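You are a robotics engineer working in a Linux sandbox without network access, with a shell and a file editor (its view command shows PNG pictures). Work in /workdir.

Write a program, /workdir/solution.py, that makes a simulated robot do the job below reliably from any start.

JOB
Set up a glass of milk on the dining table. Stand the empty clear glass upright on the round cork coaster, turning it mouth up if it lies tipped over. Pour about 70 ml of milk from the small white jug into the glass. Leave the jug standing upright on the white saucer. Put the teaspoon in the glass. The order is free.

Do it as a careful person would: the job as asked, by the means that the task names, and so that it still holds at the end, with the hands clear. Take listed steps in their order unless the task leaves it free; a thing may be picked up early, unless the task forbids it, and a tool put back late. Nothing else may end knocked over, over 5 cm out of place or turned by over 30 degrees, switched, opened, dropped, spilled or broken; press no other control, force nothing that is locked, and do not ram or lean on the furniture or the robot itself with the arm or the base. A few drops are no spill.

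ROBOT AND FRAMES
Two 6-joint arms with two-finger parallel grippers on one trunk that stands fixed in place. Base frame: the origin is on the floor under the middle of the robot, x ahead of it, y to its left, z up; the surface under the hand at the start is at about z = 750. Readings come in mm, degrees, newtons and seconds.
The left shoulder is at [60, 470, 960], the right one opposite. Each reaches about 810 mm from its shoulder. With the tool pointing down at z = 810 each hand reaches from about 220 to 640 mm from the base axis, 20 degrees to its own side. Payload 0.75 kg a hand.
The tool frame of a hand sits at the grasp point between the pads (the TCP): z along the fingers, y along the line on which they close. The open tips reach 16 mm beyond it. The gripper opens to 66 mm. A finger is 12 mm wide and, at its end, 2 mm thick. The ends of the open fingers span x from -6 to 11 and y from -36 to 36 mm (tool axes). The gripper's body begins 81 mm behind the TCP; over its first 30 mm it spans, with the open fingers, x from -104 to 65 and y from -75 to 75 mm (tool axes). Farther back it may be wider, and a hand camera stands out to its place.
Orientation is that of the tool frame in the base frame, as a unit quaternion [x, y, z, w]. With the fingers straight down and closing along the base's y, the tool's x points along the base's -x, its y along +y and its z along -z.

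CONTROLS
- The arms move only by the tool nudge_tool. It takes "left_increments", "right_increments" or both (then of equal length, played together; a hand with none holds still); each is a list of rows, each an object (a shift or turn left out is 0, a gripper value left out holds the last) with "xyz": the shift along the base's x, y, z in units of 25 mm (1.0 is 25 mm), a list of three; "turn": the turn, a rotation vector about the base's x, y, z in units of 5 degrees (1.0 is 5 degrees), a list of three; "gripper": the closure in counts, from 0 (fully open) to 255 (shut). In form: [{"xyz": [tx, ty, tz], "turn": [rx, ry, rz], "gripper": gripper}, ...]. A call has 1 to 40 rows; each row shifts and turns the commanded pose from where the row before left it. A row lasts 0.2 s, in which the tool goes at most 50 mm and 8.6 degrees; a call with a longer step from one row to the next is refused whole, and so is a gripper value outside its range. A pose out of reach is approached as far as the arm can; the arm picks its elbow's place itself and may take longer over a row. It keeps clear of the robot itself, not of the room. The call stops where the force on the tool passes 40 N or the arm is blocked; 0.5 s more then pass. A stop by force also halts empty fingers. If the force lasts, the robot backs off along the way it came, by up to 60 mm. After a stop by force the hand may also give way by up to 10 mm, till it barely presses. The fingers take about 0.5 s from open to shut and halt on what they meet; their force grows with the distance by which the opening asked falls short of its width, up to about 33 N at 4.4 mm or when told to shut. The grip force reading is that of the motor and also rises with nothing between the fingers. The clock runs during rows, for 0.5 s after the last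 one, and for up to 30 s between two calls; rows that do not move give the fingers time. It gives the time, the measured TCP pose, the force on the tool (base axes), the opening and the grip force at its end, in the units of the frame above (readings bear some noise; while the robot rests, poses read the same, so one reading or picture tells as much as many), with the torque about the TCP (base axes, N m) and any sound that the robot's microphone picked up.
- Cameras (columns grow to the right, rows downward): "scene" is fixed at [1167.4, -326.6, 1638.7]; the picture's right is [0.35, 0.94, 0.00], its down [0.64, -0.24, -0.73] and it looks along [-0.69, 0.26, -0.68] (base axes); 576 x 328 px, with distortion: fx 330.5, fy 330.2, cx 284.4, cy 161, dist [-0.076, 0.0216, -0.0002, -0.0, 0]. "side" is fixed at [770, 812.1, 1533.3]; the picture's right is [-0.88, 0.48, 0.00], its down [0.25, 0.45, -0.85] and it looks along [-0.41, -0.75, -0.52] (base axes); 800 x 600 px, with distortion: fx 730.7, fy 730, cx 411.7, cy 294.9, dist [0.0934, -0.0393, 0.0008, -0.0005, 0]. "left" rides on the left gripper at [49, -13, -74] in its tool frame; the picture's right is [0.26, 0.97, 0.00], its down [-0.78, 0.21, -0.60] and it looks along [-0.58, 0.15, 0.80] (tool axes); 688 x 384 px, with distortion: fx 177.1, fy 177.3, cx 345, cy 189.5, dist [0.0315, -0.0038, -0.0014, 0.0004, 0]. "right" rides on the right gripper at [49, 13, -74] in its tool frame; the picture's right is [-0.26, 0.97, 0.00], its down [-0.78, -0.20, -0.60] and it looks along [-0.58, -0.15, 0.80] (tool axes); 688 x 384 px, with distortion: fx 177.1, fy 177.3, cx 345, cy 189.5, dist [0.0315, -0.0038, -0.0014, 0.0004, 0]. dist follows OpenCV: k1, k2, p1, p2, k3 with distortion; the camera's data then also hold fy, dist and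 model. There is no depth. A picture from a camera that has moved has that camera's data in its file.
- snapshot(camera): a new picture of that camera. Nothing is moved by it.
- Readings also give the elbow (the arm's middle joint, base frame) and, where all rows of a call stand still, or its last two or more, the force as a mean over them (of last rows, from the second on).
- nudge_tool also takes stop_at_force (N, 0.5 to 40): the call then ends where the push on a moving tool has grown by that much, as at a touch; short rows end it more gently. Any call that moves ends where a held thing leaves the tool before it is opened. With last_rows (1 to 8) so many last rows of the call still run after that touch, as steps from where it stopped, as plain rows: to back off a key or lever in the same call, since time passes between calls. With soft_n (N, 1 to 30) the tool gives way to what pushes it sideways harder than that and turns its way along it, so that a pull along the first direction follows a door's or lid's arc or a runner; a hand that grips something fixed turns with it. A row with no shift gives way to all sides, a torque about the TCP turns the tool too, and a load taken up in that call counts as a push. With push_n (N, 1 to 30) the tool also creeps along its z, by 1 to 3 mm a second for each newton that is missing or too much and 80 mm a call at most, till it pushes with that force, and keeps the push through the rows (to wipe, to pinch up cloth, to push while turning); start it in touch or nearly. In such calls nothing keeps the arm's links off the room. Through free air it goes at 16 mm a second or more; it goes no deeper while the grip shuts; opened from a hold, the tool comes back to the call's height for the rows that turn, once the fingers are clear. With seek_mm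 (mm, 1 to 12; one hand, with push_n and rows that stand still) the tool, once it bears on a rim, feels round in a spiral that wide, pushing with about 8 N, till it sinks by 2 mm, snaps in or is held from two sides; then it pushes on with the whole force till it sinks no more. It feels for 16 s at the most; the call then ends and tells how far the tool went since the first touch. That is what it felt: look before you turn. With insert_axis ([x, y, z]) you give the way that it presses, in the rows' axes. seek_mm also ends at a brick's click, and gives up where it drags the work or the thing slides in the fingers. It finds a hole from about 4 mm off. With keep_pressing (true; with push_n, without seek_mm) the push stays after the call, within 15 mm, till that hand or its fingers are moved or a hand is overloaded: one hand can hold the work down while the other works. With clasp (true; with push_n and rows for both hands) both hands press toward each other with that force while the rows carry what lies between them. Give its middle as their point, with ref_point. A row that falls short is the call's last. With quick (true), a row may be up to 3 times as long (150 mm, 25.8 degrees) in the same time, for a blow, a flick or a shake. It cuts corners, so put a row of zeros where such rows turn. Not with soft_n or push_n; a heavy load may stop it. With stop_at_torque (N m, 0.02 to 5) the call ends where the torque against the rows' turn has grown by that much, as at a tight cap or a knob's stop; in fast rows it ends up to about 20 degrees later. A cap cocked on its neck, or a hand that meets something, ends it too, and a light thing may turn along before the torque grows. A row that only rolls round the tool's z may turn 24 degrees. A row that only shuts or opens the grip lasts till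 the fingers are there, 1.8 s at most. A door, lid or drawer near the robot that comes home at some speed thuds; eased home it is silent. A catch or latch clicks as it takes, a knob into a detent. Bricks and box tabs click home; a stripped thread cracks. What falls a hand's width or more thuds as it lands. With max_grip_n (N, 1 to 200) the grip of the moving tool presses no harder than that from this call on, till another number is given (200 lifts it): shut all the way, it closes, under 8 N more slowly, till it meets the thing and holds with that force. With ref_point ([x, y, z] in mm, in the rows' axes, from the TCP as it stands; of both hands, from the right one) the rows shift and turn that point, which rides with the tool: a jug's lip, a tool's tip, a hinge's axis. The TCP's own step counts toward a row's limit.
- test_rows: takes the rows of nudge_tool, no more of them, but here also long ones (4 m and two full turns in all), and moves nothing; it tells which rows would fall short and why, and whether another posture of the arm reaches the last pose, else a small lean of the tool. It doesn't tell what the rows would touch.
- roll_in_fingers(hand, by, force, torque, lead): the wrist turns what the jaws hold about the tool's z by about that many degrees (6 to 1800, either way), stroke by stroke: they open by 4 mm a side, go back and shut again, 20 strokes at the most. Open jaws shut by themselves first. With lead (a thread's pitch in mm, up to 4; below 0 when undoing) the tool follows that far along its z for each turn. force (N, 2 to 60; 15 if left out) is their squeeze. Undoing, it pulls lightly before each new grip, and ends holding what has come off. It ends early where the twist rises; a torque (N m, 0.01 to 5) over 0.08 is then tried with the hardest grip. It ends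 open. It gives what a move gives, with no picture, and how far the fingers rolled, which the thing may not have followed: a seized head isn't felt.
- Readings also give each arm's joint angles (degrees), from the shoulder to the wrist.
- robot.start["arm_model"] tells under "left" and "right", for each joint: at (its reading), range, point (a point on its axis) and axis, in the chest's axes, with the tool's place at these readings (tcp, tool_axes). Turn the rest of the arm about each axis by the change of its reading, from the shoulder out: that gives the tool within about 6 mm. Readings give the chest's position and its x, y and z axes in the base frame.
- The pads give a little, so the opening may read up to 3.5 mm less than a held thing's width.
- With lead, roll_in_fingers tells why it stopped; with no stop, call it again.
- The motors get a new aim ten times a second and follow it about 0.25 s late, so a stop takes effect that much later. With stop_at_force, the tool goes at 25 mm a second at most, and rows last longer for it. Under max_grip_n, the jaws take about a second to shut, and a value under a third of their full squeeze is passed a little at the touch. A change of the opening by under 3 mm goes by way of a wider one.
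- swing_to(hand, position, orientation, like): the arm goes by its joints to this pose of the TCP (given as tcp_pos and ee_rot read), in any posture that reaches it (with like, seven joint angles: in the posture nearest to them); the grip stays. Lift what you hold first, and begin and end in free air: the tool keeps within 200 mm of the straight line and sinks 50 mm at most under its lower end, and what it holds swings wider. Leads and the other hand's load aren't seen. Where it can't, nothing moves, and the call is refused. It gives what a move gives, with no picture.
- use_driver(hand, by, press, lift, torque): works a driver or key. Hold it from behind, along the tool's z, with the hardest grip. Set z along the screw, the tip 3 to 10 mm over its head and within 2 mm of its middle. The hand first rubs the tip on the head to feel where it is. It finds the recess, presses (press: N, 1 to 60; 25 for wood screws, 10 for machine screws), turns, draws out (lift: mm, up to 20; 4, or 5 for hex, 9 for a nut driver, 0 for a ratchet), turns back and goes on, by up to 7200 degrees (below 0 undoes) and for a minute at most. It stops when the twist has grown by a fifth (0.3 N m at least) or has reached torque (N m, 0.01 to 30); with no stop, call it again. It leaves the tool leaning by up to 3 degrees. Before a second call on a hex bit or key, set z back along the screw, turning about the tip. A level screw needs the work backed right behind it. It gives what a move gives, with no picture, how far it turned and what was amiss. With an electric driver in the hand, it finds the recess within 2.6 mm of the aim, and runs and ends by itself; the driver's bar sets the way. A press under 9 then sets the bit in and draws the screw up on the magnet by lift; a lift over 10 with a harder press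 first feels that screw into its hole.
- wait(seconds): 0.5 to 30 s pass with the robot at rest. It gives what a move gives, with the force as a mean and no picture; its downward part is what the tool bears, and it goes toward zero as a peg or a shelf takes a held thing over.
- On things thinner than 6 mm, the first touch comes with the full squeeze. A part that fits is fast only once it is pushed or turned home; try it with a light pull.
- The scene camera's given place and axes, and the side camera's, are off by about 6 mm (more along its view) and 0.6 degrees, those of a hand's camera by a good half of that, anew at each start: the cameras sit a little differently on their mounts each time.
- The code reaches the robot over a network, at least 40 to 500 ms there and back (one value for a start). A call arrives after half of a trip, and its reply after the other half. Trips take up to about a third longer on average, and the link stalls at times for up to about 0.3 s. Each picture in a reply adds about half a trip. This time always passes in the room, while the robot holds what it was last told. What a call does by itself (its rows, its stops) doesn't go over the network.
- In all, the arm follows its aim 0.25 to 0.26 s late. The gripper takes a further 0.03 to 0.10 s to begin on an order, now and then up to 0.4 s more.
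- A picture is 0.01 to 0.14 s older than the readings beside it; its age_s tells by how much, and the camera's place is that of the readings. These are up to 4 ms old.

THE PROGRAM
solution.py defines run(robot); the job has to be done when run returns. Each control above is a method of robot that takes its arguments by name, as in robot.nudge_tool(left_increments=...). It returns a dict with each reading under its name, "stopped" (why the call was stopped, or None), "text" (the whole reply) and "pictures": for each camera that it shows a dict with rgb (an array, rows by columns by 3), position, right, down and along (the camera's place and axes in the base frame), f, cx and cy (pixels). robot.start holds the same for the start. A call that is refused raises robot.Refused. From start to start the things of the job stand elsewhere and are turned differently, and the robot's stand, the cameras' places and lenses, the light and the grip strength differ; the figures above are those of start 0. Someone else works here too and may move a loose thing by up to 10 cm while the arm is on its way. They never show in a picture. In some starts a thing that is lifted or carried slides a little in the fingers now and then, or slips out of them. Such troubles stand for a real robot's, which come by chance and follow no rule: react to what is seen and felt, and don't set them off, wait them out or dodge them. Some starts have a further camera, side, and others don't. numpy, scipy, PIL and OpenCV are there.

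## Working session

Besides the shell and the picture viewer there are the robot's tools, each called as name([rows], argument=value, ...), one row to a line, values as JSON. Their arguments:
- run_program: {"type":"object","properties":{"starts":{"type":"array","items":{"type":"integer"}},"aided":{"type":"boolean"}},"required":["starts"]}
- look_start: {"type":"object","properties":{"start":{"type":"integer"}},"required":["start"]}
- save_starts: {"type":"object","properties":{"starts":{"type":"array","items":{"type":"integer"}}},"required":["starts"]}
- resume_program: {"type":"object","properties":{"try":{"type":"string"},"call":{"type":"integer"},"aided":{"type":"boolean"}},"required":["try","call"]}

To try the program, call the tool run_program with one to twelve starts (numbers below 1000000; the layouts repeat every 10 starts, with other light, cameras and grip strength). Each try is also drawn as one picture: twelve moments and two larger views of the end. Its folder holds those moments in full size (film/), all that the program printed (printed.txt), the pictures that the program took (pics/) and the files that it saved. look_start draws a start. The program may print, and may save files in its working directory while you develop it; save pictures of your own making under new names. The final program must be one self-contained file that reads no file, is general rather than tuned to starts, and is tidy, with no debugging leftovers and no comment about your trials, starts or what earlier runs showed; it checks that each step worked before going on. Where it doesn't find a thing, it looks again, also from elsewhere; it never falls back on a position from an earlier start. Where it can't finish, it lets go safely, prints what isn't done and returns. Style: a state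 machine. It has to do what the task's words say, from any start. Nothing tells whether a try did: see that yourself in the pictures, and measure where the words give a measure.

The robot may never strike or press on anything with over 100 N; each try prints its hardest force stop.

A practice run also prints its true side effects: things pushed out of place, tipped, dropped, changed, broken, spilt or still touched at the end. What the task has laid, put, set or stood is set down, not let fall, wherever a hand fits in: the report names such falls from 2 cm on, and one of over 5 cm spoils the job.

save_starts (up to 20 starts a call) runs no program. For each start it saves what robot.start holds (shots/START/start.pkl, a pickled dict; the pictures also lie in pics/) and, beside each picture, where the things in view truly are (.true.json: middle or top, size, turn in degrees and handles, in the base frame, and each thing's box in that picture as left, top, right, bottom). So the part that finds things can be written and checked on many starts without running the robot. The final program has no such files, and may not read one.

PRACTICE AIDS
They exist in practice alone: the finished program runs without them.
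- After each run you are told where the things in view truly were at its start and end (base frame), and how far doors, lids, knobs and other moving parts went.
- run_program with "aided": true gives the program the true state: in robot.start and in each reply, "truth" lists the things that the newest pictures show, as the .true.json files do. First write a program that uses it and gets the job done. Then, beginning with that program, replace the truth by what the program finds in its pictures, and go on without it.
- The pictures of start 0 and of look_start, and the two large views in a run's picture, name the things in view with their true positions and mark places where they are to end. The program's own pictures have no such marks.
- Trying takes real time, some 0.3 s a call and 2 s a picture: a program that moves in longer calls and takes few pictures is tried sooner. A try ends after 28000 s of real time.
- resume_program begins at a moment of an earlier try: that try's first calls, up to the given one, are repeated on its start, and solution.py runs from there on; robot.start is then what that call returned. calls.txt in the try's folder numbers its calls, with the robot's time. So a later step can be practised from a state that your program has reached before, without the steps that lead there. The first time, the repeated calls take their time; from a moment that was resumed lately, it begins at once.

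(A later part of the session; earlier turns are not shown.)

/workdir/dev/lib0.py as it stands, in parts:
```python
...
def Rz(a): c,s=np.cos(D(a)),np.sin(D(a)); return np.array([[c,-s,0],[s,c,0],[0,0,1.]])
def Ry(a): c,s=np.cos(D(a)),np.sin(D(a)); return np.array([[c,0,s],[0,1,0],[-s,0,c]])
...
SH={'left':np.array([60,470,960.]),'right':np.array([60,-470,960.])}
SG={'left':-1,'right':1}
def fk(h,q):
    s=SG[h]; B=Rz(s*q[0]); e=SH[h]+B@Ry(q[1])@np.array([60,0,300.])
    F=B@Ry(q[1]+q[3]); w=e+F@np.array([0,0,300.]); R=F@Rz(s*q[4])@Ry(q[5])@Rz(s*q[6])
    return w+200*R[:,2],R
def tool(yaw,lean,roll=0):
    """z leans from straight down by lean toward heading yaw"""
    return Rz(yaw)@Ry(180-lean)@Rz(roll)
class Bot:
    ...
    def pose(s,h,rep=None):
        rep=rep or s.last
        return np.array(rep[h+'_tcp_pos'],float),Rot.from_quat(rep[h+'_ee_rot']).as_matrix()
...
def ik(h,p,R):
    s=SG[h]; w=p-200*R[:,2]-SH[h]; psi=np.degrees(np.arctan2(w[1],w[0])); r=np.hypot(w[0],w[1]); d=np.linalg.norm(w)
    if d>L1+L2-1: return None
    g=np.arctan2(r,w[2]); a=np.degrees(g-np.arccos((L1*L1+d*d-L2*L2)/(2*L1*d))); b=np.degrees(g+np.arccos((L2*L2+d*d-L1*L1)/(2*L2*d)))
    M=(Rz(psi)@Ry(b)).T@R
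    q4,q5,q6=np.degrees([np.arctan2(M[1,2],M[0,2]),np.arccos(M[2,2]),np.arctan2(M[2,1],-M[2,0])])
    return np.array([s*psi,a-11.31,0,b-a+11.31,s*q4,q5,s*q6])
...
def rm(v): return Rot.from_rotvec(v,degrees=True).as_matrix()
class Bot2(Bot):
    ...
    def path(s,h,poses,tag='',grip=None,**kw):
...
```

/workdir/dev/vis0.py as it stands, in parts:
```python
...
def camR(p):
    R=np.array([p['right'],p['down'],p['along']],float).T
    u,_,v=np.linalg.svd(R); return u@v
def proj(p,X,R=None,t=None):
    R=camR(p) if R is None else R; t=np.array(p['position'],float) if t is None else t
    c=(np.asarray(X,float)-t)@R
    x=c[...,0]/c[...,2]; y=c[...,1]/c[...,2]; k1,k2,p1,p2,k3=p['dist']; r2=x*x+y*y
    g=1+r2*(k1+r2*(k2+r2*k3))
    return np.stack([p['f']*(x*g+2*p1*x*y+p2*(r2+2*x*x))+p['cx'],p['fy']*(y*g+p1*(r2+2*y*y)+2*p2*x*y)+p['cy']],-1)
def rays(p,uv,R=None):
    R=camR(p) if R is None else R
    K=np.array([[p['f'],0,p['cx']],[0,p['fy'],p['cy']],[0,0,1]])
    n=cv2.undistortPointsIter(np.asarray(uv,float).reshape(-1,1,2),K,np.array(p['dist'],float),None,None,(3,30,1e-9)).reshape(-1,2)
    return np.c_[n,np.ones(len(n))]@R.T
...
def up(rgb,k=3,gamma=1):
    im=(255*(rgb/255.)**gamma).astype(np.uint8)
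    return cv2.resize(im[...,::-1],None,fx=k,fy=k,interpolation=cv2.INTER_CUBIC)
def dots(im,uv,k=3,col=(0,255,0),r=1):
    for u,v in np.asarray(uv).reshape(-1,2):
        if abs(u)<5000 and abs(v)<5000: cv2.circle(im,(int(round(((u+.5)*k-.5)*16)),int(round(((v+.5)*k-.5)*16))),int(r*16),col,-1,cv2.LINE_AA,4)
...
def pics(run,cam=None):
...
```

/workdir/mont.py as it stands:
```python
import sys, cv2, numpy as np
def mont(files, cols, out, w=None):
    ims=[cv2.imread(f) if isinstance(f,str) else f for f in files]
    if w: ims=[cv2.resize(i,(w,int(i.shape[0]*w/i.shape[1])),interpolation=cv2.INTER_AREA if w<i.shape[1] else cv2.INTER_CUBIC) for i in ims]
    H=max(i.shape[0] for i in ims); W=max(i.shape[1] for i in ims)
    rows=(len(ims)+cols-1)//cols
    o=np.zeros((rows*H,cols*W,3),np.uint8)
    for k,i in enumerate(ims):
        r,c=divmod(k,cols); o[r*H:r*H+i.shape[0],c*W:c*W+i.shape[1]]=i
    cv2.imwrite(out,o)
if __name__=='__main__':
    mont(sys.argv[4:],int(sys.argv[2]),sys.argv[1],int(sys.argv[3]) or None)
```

```bash
cd /workdir; python3 - <<'E'
import sys; sys.path.insert(0,'/workdir/dev')
from lib0 import *; from plot import *
sys.path.insert(0,'/workdir'); from mont import mont
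np.set_printoptions(suppress=True,linewidth=200,precision=2)
out={}
for ri,run in enumerate(['005_start1','005_start24','005_start36']):
    L=pickle.load(open(f'/workdir/runs/{run}/log.pkl','rb'))
    for h in SH:
        prev=None;pc=None; ser=[]; S=[]
        for tag,rep,cmd in L[1:]:
            if 'left_tcp_pos' not in rep: continue
            qm=np.array(rep[h+'_joint angles']); qc=ik(h,*cmd[h])
            if prev is not None and np.abs(qc-pc).max()>.02:
                if tag=='step': ser.append((qc-qm,qm-prev,qm))
                else:
                    if ser: S.append(ser)
                    ser=[]
            prev=qm;pc=qc
        for ser in S:
            e=np.array([s[0] for s in ser]); dq=np.array([s[1] for s in ser]); qm=ser[0][2]
            p,R=fk(h,qm); w=p-200*R[:,2]; u=Rz(SG[h]*qm[0])[:,0]; hc=w+110*R[:,2]; el=SH[h]+Rz(SG[h]*qm[0])@Ry(qm[1])@np.array([60,0,300.])
            t1=(hc-SH[h])@u*.4+(w-SH[h])@u*.3+(el-SH[h])@u*.3
            for j in (0,1,3,4,5,6):
                a=e[dq[:,j]>.19,j]; b=e[dq[:,j]<-.19,j]
                if len(a) and len(b): out.setdefault((j,ri,h),[]).append((t1,np.median(a)-np.median(b),(np.median(a)+np.median(b))/2))
for j in (0,1,3,4,5,6):
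    for k,v in out.items():
        if k[0]==j: print(k,' '.join('%d:%.1f/%.1f'%x for x in sorted(v)))
E
```

```text
(0, 0, 'left') 213:0.0/0.4 261:0.4/0.2 354:0.4/0.3 381:0.2/-0.3 386:0.4/-0.0 388:0.3/0.2 392:0.4/0.1
(0, 0, 'right') 309:0.3/0.4 314:0.6/-0.2 350:0.3/0.3 371:0.4/0.3 387:0.2/0.3 388:0.4/0.3
(0, 1, 'left') 188:0.2/-0.1 255:0.3/-0.0 282:0.3/-0.2 288:0.3/-0.3 397:0.3/0.2 450:0.2/0.1
(0, 1, 'right') 257:0.4/-0.6 303:0.4/0.4 313:0.3/-0.5 350:0.2/0.6 351:0.3/0.5 422:0.3/0.1
(0, 2, 'left') 167:0.3/0.4 190:0.4/0.2 282:0.4/0.3 289:0.3/0.1 416:0.3/-0.2 445:0.3/-0.0 474:0.4/0.1
(0, 2, 'right') 219:0.5/-0.2 287:0.4/-0.0 314:0.3/0.0 339:0.3/0.4 393:0.3/0.3 395:0.3/-0.1
(1, 0, 'left') 213:1.8/-0.8 392:2.4/-1.6
(1, 0, 'right') 258:2.0/-0.8 309:1.9/-0.8 371:2.5/-0.1 415:2.6/-1.1
(1, 1, 'left') 188:1.6/-0.5 312:1.7/-1.1
(1, 1, 'right') 257:2.0/0.3 350:2.2/-1.1 440:2.6/-1.8
(1, 2, 'left') 167:1.2/-0.4 190:1.5/-0.4 474:1.5/-2.7
(1, 2, 'right') 219:1.6/0.6 295:2.1/-0.6 312:2.3/-0.8
(3, 0, 'left') 213:1.0/0.0 261:0.8/-0.3 354:0.5/0.6 381:0.4/0.6 382:1.0/-0.8 386:1.0/-0.1 392:0.5/0.5
(3, 0, 'right') 258:1.1/0.6 309:0.8/0.1 314:1.0/0.1 371:0.7/-0.9 387:1.2/-0.8 388:0.8/1.0 415:1.6/0.0
(3, 1, 'left') 188:1.1/0.5 282:0.9/-0.2 312:1.0/-0.1 397:1.0/0.2 421:1.0/1.2 450:1.1/-0.5
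(3, 1, 'right') 303:0.9/1.1 313:0.9/0.6 350:0.8/0.4 351:0.7/0.1 422:0.9/1.7 423:1.1/0.9 440:0.8/1.2
(3, 2, 'left') 167:0.8/0.2 190:0.8/-0.0 282:0.8/0.2 289:0.6/-0.6 416:0.9/-0.7 445:0.7/-0.8 472:0.7/0.5 474:0.4/1.5
(3, 2, 'right') 219:0.9/-0.4 287:1.0/0.8 312:1.1/0.4 339:1.0/-0.5
(4, 0, 'left') 381:0.2/0.4 382:0.3/0.3
(4, 1, 'left') 188:0.3/-2.6 421:0.4/-1.2
(4, 1, 'right') 257:0.4/5.1 313:0.5/-0.8 350:0.0/-0.9 423:0.3/-0.1
(4, 2, 'left') 167:0.3/-1.2 190:0.4/-2.1
(5, 0, 'left') 261:0.5/-0.2 354:0.5/-0.9 381:0.4/-1.4 382:0.4/0.7 386:0.5/-0.4 392:0.4/-0.6
(5, 0, 'right') 258:0.6/-1.5 314:0.6/-0.6 371:0.4/-0.2 388:0.4/-1.9 415:0.8/-0.7
(5, 1, 'left') 255:0.4/-0.8 282:0.4/0.1 288:0.5/0.5 397:0.5/-0.6 421:0.4/-1.7 450:0.4/0.1
(5, 1, 'right') 257:0.6/0.8 303:0.5/-2.1 351:0.6/-0.9 423:0.7/-2.2
(5, 2, 'left') 282:0.5/-0.9 289:0.4/0.3 416:0.6/0.7 445:0.2/0.5 472:0.6/-1.0 474:0.2/-1.3
(5, 2, 'right') 219:0.6/0.7 287:0.5/-1.7 295:0.4/-0.4 312:0.4/-0.7 314:0.2/0.4 339:0.4/0.2 393:0.4/-1.8 395:0.3/-2.2
(6, 0, 'left') 213:0.1/0.5 261:0.4/0.4 354:0.5/0.2 381:0.2/-0.3 382:0.1/-0.3 388:0.4/-0.3 392:0.2/0.0
(6, 0, 'right') 309:0.4/0.3 350:0.2/0.2 371:0.5/0.3 387:0.2/0.1 388:0.5/0.3
(6, 1, 'left') 188:0.3/2.5 255:0.4/-0.3 282:0.4/-0.4 288:0.4/-0.4 397:0.3/0.6 421:0.4/1.3 450:0.3/0.2
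(6, 1, 'right') 257:0.4/-5.3 303:0.2/1.0 313:0.4/0.7 350:0.2/0.5 422:0.3/0.5 423:0.4/0.5
(6, 2, 'left') 167:0.3/1.5 190:0.5/2.2 282:0.4/0.7 289:0.4/-0.0 416:0.3/-0.3 445:0.3/0.0 472:0.3/0.5 474:0.5/-0.7
(6, 2, 'right') 219:0.4/-1.3 287:0.3/1.3 295:0.3/0.4 312:0.3/1.1 314:0.3/0.1 393:0.3/0.7 395:0.3/0.2
```

```bash
cd /workdir; python3 - <<'E'
import sys; sys.path.insert(0,'/workdir/dev')
from lib0 import *; from vis0 import *
sys.path.insert(0,'/workdir'); from mont import mont
P=[p for p in pics('/workdir/runs/005_start1',['right','left']) if p['tag']=='cal']
print([(p['cam'],p['read'][p['cam']+'_gripper_width']) for p in P])
a=up(P[0]['rgb'],2,.5); 
mont([a,up(P[4]['rgb'],2,.5)],1,'/workdir/viz/a.png')
for run in ['005_start1','005_start24','005_start36']:
  for p in pics('/workdir/runs/'+run,['right','left']):
    if p['tag']=='start':
        h=p['cam']; t=np.array(p['read'][h+'_tcp_pos']); R=Rot.from_quat(p['read'][h+'_ee_rot']).as_matrix()
        print(h,((p['position']-t)@R).round(1),(R.T@camR(p)).T.round(3).tolist(),p['f'],p['cx'],p['cy'],p['dist'],p['rgb'].shape)
E
```

```text
[('right', 66.1), ('right', 49.2), ('right', 33.0), ('right', 15.9), ('right', 0.0), ('right', 65.9), ('left', 65.9), ('left', 48.8), ('left', 33.1), ('left', 15.9), ('left', 0.1), ('left', 66.1)]
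right [ 47.7  12.6 -75.7] [[-0.256, 0.967, -0.001], [-0.776, -0.206, -0.596], [-0.577, -0.152, 0.803]] 177.1 345.0 189.5 [ 0.0315 -0.0038 -0.0014  0.0004  0.    ] (384, 688, 3)
left [ 48.9 -13.8 -73.9] [[0.256, 0.967, 0.0], [-0.775, 0.206, -0.598], [-0.578, 0.153, 0.801]] 177.1 345.0 189.5 [ 0.0315 -0.0038 -0.0014  0.0004  0.    ] (384, 688, 3)
right [ 49.   12.4 -75.2] [[-0.255, 0.967, -0.0], [-0.775, -0.205, -0.598], [-0.578, -0.152, 0.801]] 177.1 345.0 189.5 [ 0.0315 -0.0038 -0.0014  0.0004  0.    ] (384, 688, 3)
left [ 49.2 -12.7 -74. ] [[0.256, 0.967, 0.002], [-0.775, 0.206, -0.598], [-0.578, 0.152, 0.802]] 177.1 345.0 189.5 [ 0.0315 -0.0038 -0.0014  0.0004  0.    ] (384, 688, 3)
right [ 49.3  13.4 -75.6] [[-0.256, 0.967, 0.0], [-0.774, -0.205, -0.599], [-0.579, -0.153, 0.801]] 177.1 345.0 189.5 [ 0.0315 -0.0038 -0.0014  0.0004  0.    ] (384, 688, 3)
left [ 48.2 -12.4 -73.7] [[0.256, 0.967, 0.0], [-0.774, 0.205, -0.599], [-0.579, 0.153, 0.801]] 177.1 345.0 189.5 [ 0.0315 -0.0038 -0.0014  0.0004  0.    ] (384, 688, 3)
```

View /workdir/viz/a.png

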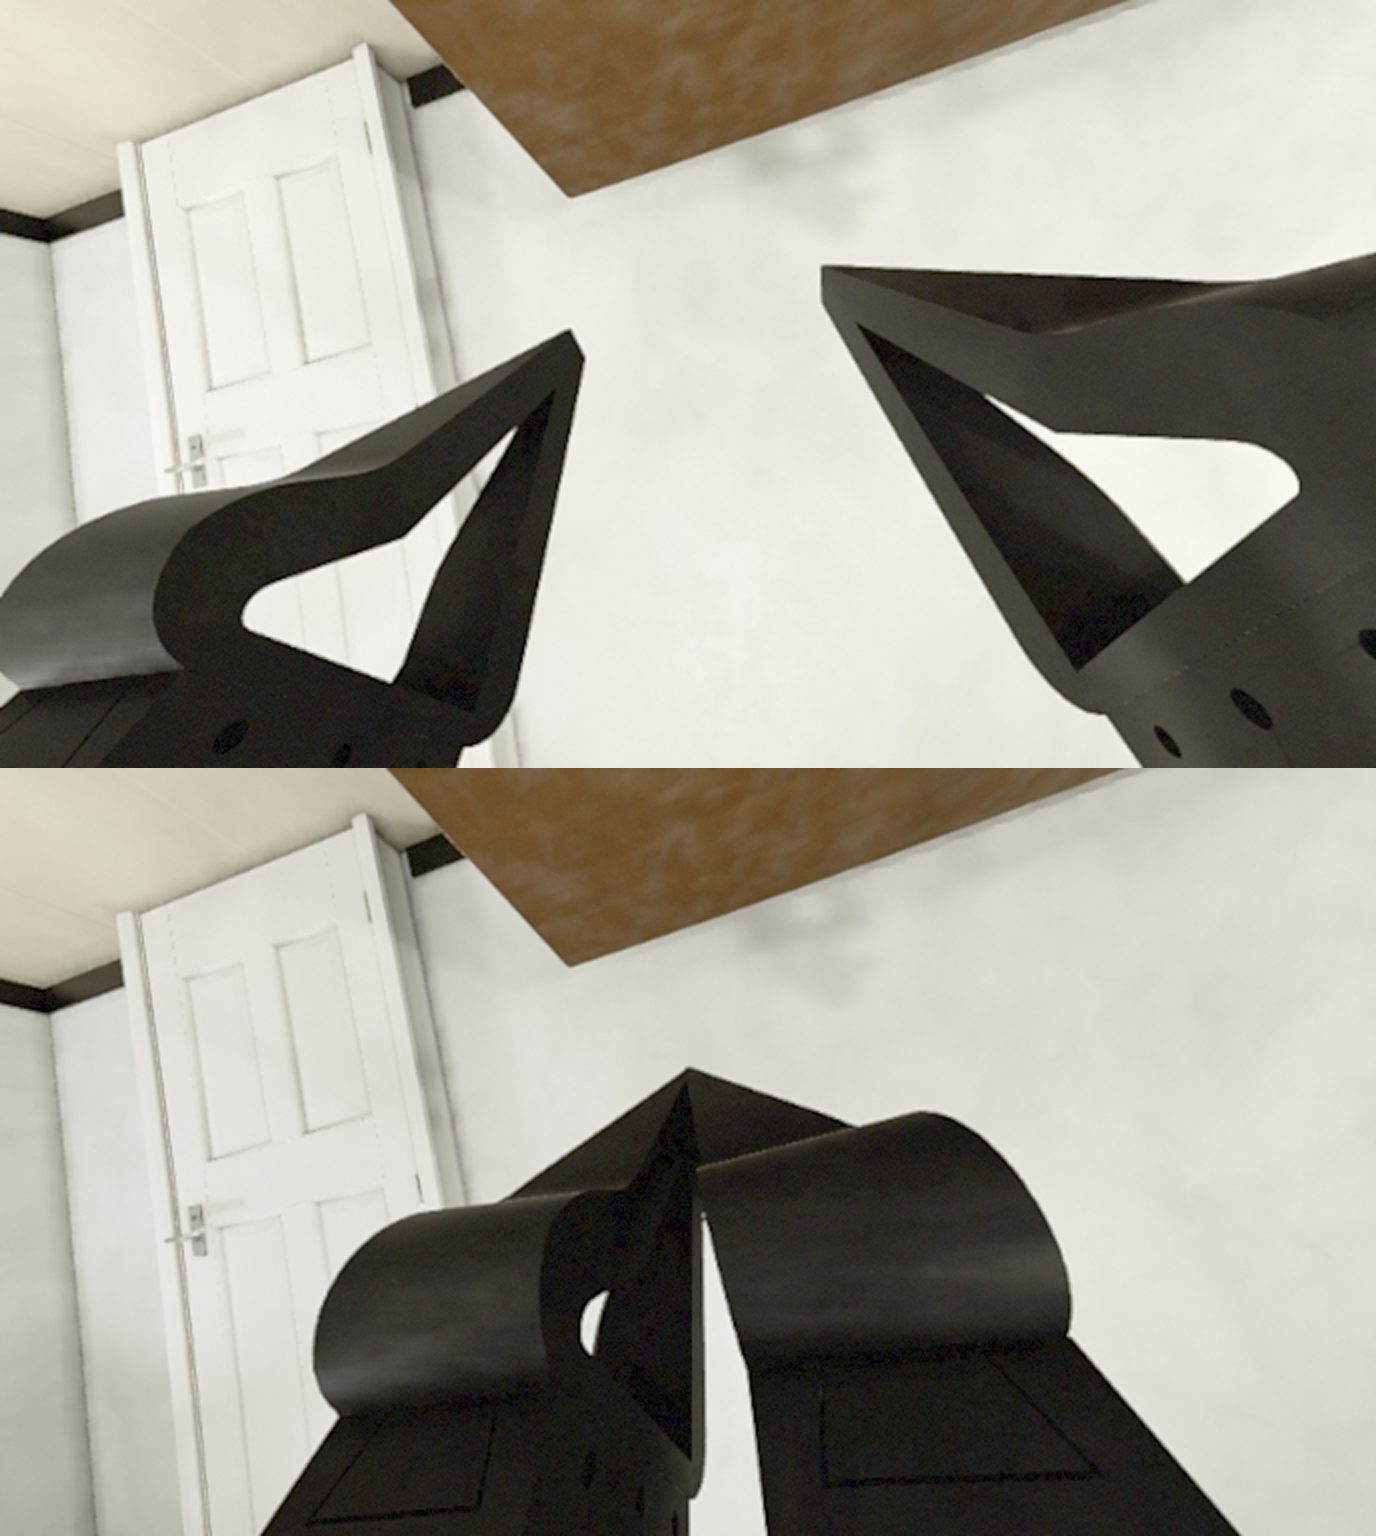

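```bash
cd /workdir; mkdir -p src; cat > src/a_base.py <<'E'
import cv2
import numpy as np
from scipy import ndimage
from scipy.spatial.transform import Rotation

UP = np.array([0.0, 0.0, 1.0])
TABLE = 750.0


# ---------------------------------------------------------------- geometry

def unit(v):
    v = np.asarray(v, float)
    return v / np.linalg.norm(v, axis=-1, keepdims=True)


def wrap(degrees):
    return (degrees + 180.0) % 360.0 - 180.0


def heading(v):
    return np.degrees(np.arctan2(v[1], v[0]))


def towards(degrees):
    return np.array([np.cos(np.radians(degrees)), np.sin(np.radians(degrees)), 0.0])


def turn(vector):
    """Rotation matrix of a rotation vector in degrees."""
    return cv2.Rodrigues(np.radians(np.asarray(vector, float)))[0]


def turn_vector(matrix):
    return Rotation.from_matrix(matrix).as_rotvec(degrees=True)


def rot_y(degrees):
    return turn([0.0, degrees, 0.0])


def rot_z(degrees):
    return turn([0.0, 0.0, degrees])


class Pose:
    """A rigid placement: position p in mm and rotation matrix R."""

    def __init__(self, p=(0.0, 0.0, 0.0), R=None):
        self.p = np.array(p, float)
        self.R = np.eye(3) if R is None else R

    def __matmul__(self, other):
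        return Pose(self.p + self.R @ other.p, self.R @ other.R)

    def __call__(self, points):
        return np.asarray(points, float) @ self.R.T + self.p

    def inverse(self):
        return Pose(-self.R.T @ self.p, self.R.T)

    def shifted(self, shift):
        return Pose(self.p + shift, self.R)

    def turned(self, vector, about=None):
        about = self.p if about is None else about
        R = turn(vector)
        return Pose(about + R @ (self.p - about), R @ self.R)

    def gap(self, other):
        """Distance in mm and angle in degrees to another pose."""
        return np.linalg.norm(other.p - self.p), np.linalg.norm(turn_vector(other.R @ self.R.T))

    def blend(self, other, share):
        vector = turn_vector(other.R @ self.R.T)
        return Pose(self.p + share * (other.p - self.p), turn(share * vector) @ self.R)


def ring(radius, z, count=36):
    angle = np.linspace(0.0, 2 * np.pi, count, endpoint=False)
    return np.c_[radius * np.cos(angle), radius * np.sin(angle), np.full(count, float(z))]
E
cat > dev/fing.py <<'E'
import sys; sys.path[:0]=['/workdir/dev','/workdir','/workdir/src']
from lib0 import *; from vis0 import *; from mont import mont
from scipy.optimize import least_squares
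from scipy import ndimage
np.set_printoptions(suppress=True,linewidth=200,precision=2)
def mount(h):
    s=SG[h]; R=np.array([[-.256*s,.967,0],[-.775,-.2055*s,-.598],[-.578,-.1525*s,.8015]]).T; u,_,v=np.linalg.svd(R)
    return np.array([49,13*s,-74.]),u@v
inst=[]
for run in ['005_start1','005_start24','005_start36']:
    for h in ('right','left'):
        inst.append((h,[p for p in pics('/workdir/runs/'+run,[h]) if p['tag']=='cal'][:3]))
p=inst[0][1][0]; t,R=mount('right')
for s,pts in ((-1,[(571,329),(584,359),(520,690),(290,478),(403,539),(394,683),(516,428),(270,582),(260,635)]),(1,[(823,266),(822,301),(1030,660),(1270,282),(1057,432),(1186,583),(985,394),(1230,440),(1290,502)])):
    r=rays(p,(np.array(pts)+.5)/2-.5,R); print((t+r*((s*33.5-t[1])/r[:,1])[:,None]))
E
python3 dev/fing.py
```

```text
[[  9.37 -33.5   17.9 ]
 [ -0.29 -33.5   16.24]
 [-17.55 -33.5  -56.81]
 [ 30.39 -33.5  -50.52]
 [ 16.06 -33.5  -49.28]
 [  6.42 -33.5  -61.19]
 [  9.29 -33.5  -22.76]
 [ 24.83 -33.5  -58.01]
 [ 22.31 -33.5  -61.35]]
[[ 16.66  33.5    1.02]
 [  7.63  33.5    2.86]
 [ -0.43  33.5  -61.93]
 [ 37.62  33.5  -59.98]
 [ 24.38  33.5  -55.44]
 [ 22.04  33.5  -64.54]
 [ 22.23  33.5  -48.59]
 [ 30.82  33.5  -62.14]
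 [ 29.78  33.5  -64.67]]
```

```bash
cd /workdir; python3 - <<'E'
s=open('dev/fing.py').read()
s=s[:s.index("p=inst[0][1][0]")]
s+='''
def sdf(p):
    g=p['rgb'].astype(np.float32).mean(2); g=cv2.resize(g,None,fx=3,fy=3,interpolation=cv2.INTER_CUBIC)
    m=(g<125).astype(np.uint8)
    d=cv2.distanceTransform(1-m,cv2.DIST_L2,5)-cv2.distanceTransform(m,cv2.DIST_L2,5)
    return cv2.GaussianBlur(d,(0,0),1.5)/3
data=[(k,h,p,sdf(p),p['read'][h+'_gripper_width']) for k,(h,ps) in enumerate(inst) for p in ps[:2]]
def model(m):
    A0=[m[0],m[1],16]; A1=[m[2],m[3],-30]; B0=[m[4],0,16+m[7]]; B1=[m[5],m[6],-50]
    ln=lambda a,b,n,lo,hi: np.array(a)+np.linspace(lo,hi,n)[:,None]*(np.array(b)-a)
    return np.vstack([ln(A0,A1,14,.05,1),ln(B0,B1,14,.05,1),ln([m[0],0,16],B0,5,.25,.75)])
def res(x,draw=False):
    out=[]; ims=[]
    for k,h,p,S,w in data:
        t,R=mount(h); d=x[8+6*k:14+6*k]; t=t+d[:3]; R=rm(d[3:])@R
        X=model(x[:8]); X=np.vstack([(X+[0,w/2,0])*[1,s,1] for s in (1,-1)])
        uv=proj(p,X,R,t); out.append(ndimage.map_coordinates(S,[(uv[:,1]+.5)*3-.5,(uv[:,0]+.5)*3-.5],order=1,mode='nearest'))
        if draw: im=up(p['rgb'],1,.6); dots(im,uv,1); ims.append(im)
    D_=x[8:].reshape(-1,6); out+= [D_[:,:3].ravel()/3*.3,D_[:,3:].ravel()/.3*.3]
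    if draw: mont(ims[::2],3,'/workdir/viz/a.png')
    return np.concatenate(out)
x=np.r_[6,2,24,8,-4,-12,1,0,np.zeros(36)]
for fs in (10,2,.5):
    r=least_squares(res,x,loss='soft_l1',f_scale=fs,diff_step=None,x_scale=1); x=r.x
    print(fs,np.sqrt(np.mean(r.fun**2)),x[:8])
print(x[8:].reshape(-1,6)); res(x,True)
'''
open('dev/fing.py','w').write(s)
E
python3 dev/fing.py
```

```text
10 1.372634326844211 [  8.7    0.27  22.79   6.37  -1.24 -12.04   0.54   0.03]
2 0.9751162815784354 [  8.9   -0.05  22.53   7.05  -1.17 -13.87   1.41   0.04]
0.5 0.3065170839768975 [  9.54   0.53  19.25  18.27  -0.68 -22.03   5.42  -1.21]
[[-2.84 -3.32  3.09 -0.38  0.05 -0.23]
 [ 2.64  3.44 -3.87  0.03  0.5  -0.15]
 [ 1.29  2.62 -7.13 -0.08  0.09 -0.14]
 [ 1.98  0.76 -0.65  0.31  0.14 -0.04]
 [-0.67 -0.89 -1.77 -0.26  0.29  0.11]
 [ 3.84 -0.64 -2.34  0.36  0.14  0.2 ]]
```

View /workdir/viz/a.png

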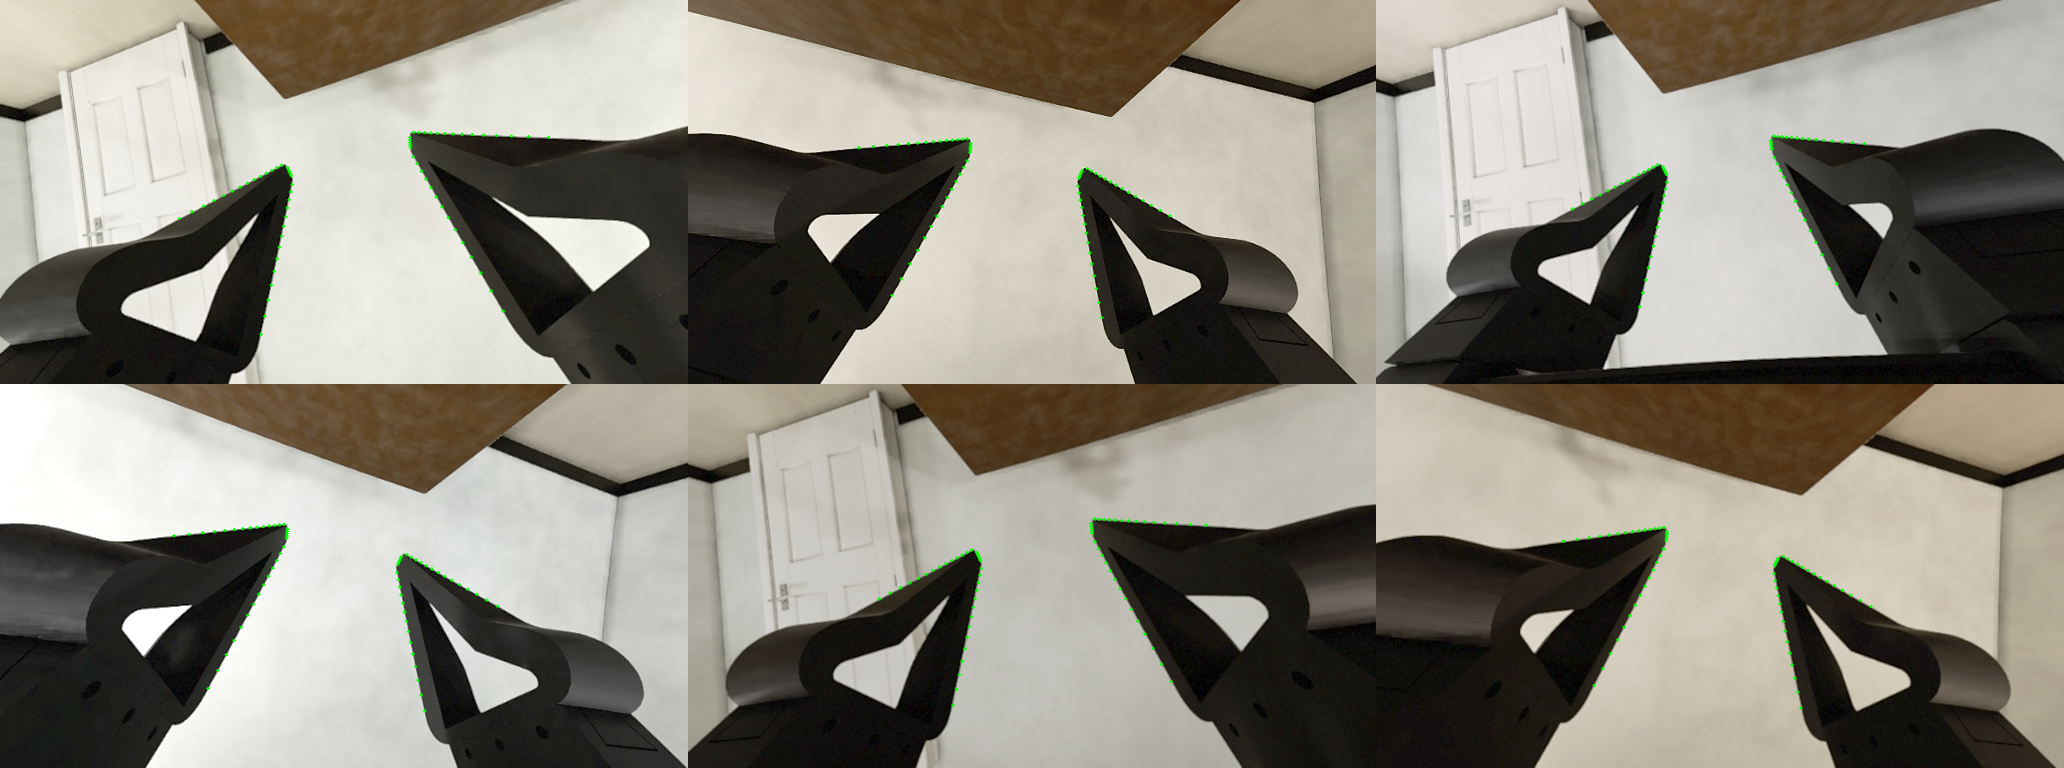

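```bash
cd /workdir; cat > dev/eng.py <<'E'
import sys; sys.path[:0]=['/workdir/dev','/workdir','/workdir/src']
from a_base import *
import pickle
from scipy.spatial import ConvexHull
from vis0 import up,dots,pics
from mont import mont
np.set_printoptions(suppress=True,linewidth=200,precision=2)
SG={'left':-1,'right':1}
def nominal(h):
    s=SG[h]; R=np.array([[-.256*s,.967,0],[-.775,-.2055*s,-.598],[-.578,-.1525*s,.8015]]).T; u,_,v=np.linalg.svd(R)
    return Pose([49,13*s,-74.],u@v)
WEDGE=np.array([[x,y,z] for z,xs,ys in ((17.5,(-2,11),(-1,2.5)),(-55,(-25,25.5),(4,29))) for x in xs for y in ys],float)
KNUCKLE=np.array([[x,y,z] for x,z in ((14,-30),(26,-46),(33,-52),(36,-60),(33,-69),(24,-95),(-28,-95),(-25,-55)) for y in (3,29)],float)
def hidden(origin,pts,width):
    out=np.zeros(len(pts),bool); d=pts-origin
    for part in (WEDGE,KNUCKLE):
        for s in (1,-1):
            eq=ConvexHull((part+[0,width/2,0])*[1,s,1]).equations
            a=eq[:,:3]@origin+eq[:,3]; b=d@eq[:,:3].T; t=-a/np.where(np.abs(b)<1e-9,1e-9,b)
            out|=np.where(b<0,t,0).max(1)<np.where(b>=0,t,1).min(1)
    return out
class View:
    def __init__(s,p,mount=None):
        s.rgb=p['rgb']; s.f=np.array([p['f'],p.get('fy',p['f'])]); s.c=np.array([p['cx'],p['cy']]); s.dist=np.array(p.get('dist',[0]*5),float)
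        u,_,v=np.linalg.svd(np.array([p['right'],p['down'],p['along']]).T); s.pose=Pose(p['position'],u@v); s.mount=mount; s.p=p
        if mount is not None:
            s.tool=s.pose@nominal(p['cam']).inverse(); s.pose=s.tool@mount; s.width=p['read'][p['cam']+'_gripper_width']
        f=s.rgb.astype(np.float32); s.ch={'white':f.min(2),'red':f[...,0],'grey':f.mean(2)}
    def px(s,c):
        z=np.maximum(c[...,2],1e-3); x=np.clip(c[...,0]/z,-2.6,2.6); y=np.clip(c[...,1]/z,-2,2); k1,k2,p1,p2,k3=s.dist; r2=np.minimum(x*x+y*y,6)
        g=1+r2*(k1+r2*(k2+r2*k3))
        return np.stack([x*g+2*p1*x*y+p2*(r2+2*x*x),y*g+p1*(r2+2*y*y)+2*p2*x*y],-1)*s.f+s.c
    def sees(s,c):
        uv=s.px(c); H,W=s.rgb.shape[:2]
        ok=(c[:,2]>15)&(uv>2).all(1)&(uv<[W-3,H-3]).all(1)
        if s.mount is not None and ok.any(): ok[ok]=~hidden(s.mount.p,s.mount(c[ok]),s.width)
        return ok
    def sample(s,ch,uv):
        uv=uv.astype(np.float32)
        return cv2.remap(s.ch[ch],uv[...,0],uv[...,1],cv2.INTER_CUBIC,borderMode=cv2.BORDER_REPLICATE)
def outline(view,parts,rel,spacing=2.5):
    P=[];N=[];U=[];I=[];H=[];W=[]
    for k,part in enumerate(parts):
        c=rel(part)
        if c[:,2].min()<10: continue
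        uv=view.px(c); idx=cv2.convexHull(uv.astype(np.float32),returnPoints=False,clockwise=False)[:,0]
        if len(idx)<3: continue
        a=uv[idx]; e=np.roll(a,-1,0)-a; L=np.linalg.norm(e,axis=1)+1e-9; n=np.c_[e[:,1],-e[:,0]]/L[:,None]
        cs=np.r_[0,np.cumsum(L)]; t=np.arange(spacing/2*((k*.618)%1),min(cs[-1],3000),spacing); j=np.searchsorted(cs,t,'right')-1; f=(t-cs[j])/L[j]
        i0=idx[j]; i1=np.roll(idx,-1)[j]; g=f*c[i0,2]/(f*c[i0,2]+(1-f)*c[i1,2])
        P.append(part[i0]+g[:,None]*(part[i1]-part[i0])); N.append(n[j]); U.append(a[j]+f[:,None]*e[j]); H.append((n,(n*a).sum(1))); I.append(np.c_[np.full(len(j),k),i0,i1,g])
    if not P: return np.zeros((0,3)),np.zeros((0,2)),np.zeros((0,4))
    P,N,U,I=map(np.vstack,(P,N,U,I)); probe=U+.6*N; keep=np.ones(len(P),bool)
    for n,d in H: keep[keep]=(probe[keep]@n.T-d).max(1)>0
    keep[keep]=view.sees(rel(P[keep]))
    return P[keep],N[keep],I[keep]
def edges(view,ch,uv,n,reach):
    t=np.arange(-reach-2,reach+2.01,.5); prof=view.sample(ch,uv[:,None]+t[:,None]*n[:,None])
    d=-ndimage.gaussian_filter1d(prof,1.3,axis=1,order=1,mode='nearest'); m=ndimage.uniform_filter1d(prof,9,axis=1,mode='nearest')
    sc=(d/np.sqrt(m+15))*np.exp(-.5*(t/(reach*1.2))**2); k=np.argmax(sc[:,4:-4],1)+4; r=np.arange(len(k))
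    for _ in range(2): k=np.clip(k+(d[r,k+1]>d[r,k])-1*(d[r,k-1]>d[r,k]),1,len(t)-2)
    a,b,c=d[r,k-1],d[r,k],d[r,k+1]; off=np.clip(.5*(a-c)/np.minimum(a-2*b+c,-1e-6),-1,1)
    return t[k]+.5*off, b/(m[r,k]+15)
def lathe(profile,count=36):
    R=[ring(r,z,count) for r,z in profile]; return [np.vstack(x) for x in zip(R,R[1:])]
COASTER=lathe([(50,0),(50,6)],48)
SAUCER=lathe([(73,16.5),(74.5,19)],48)
E
cat > dev/t1.py <<'E'
from eng import *
P=[p for p in pics('/workdir/runs/005_start1',['right']) if p['tag']=='cal']
M=nominal('right'); M=Pose(M.p+[-2.84,-3.32,3.09],turn([-.38,.05,-.23])@M.R)
P2=[p for p in pics('/workdir/runs/005_start24',['right']) if p['tag']=='cal']
M2=nominal('right'); M2=Pose(M2.p+[1.29,2.62,-7.13],M2.R)
ims=[]
for p,m in ((P[0],M),(P[2],M),(P[4],M),(P2[0],M2),(P2[2],M2),(P2[4],M2)):
    v=View(p,m); u,w=np.meshgrid(np.arange(688),np.arange(384)); 
    K=np.array([[v.f[0],0,v.c[0]],[0,v.f[1],v.c[1]],[0,0,1]]); n=cv2.undistortPoints(np.c_[u.ravel(),w.ravel()].astype(float)[:,None],K,v.dist)[:,0]
    hid=hidden(m.p,m(np.c_[n,np.ones(len(n))]*300),v.width).reshape(384,688)
    im=up(p['rgb'],1,.6); im[hid,2]=im[hid,2]//2+120; ims.append(im)
mont(ims,3,'/workdir/viz/a.png',560)
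E
python3 dev/t1.py
```

```text
(no output)
```

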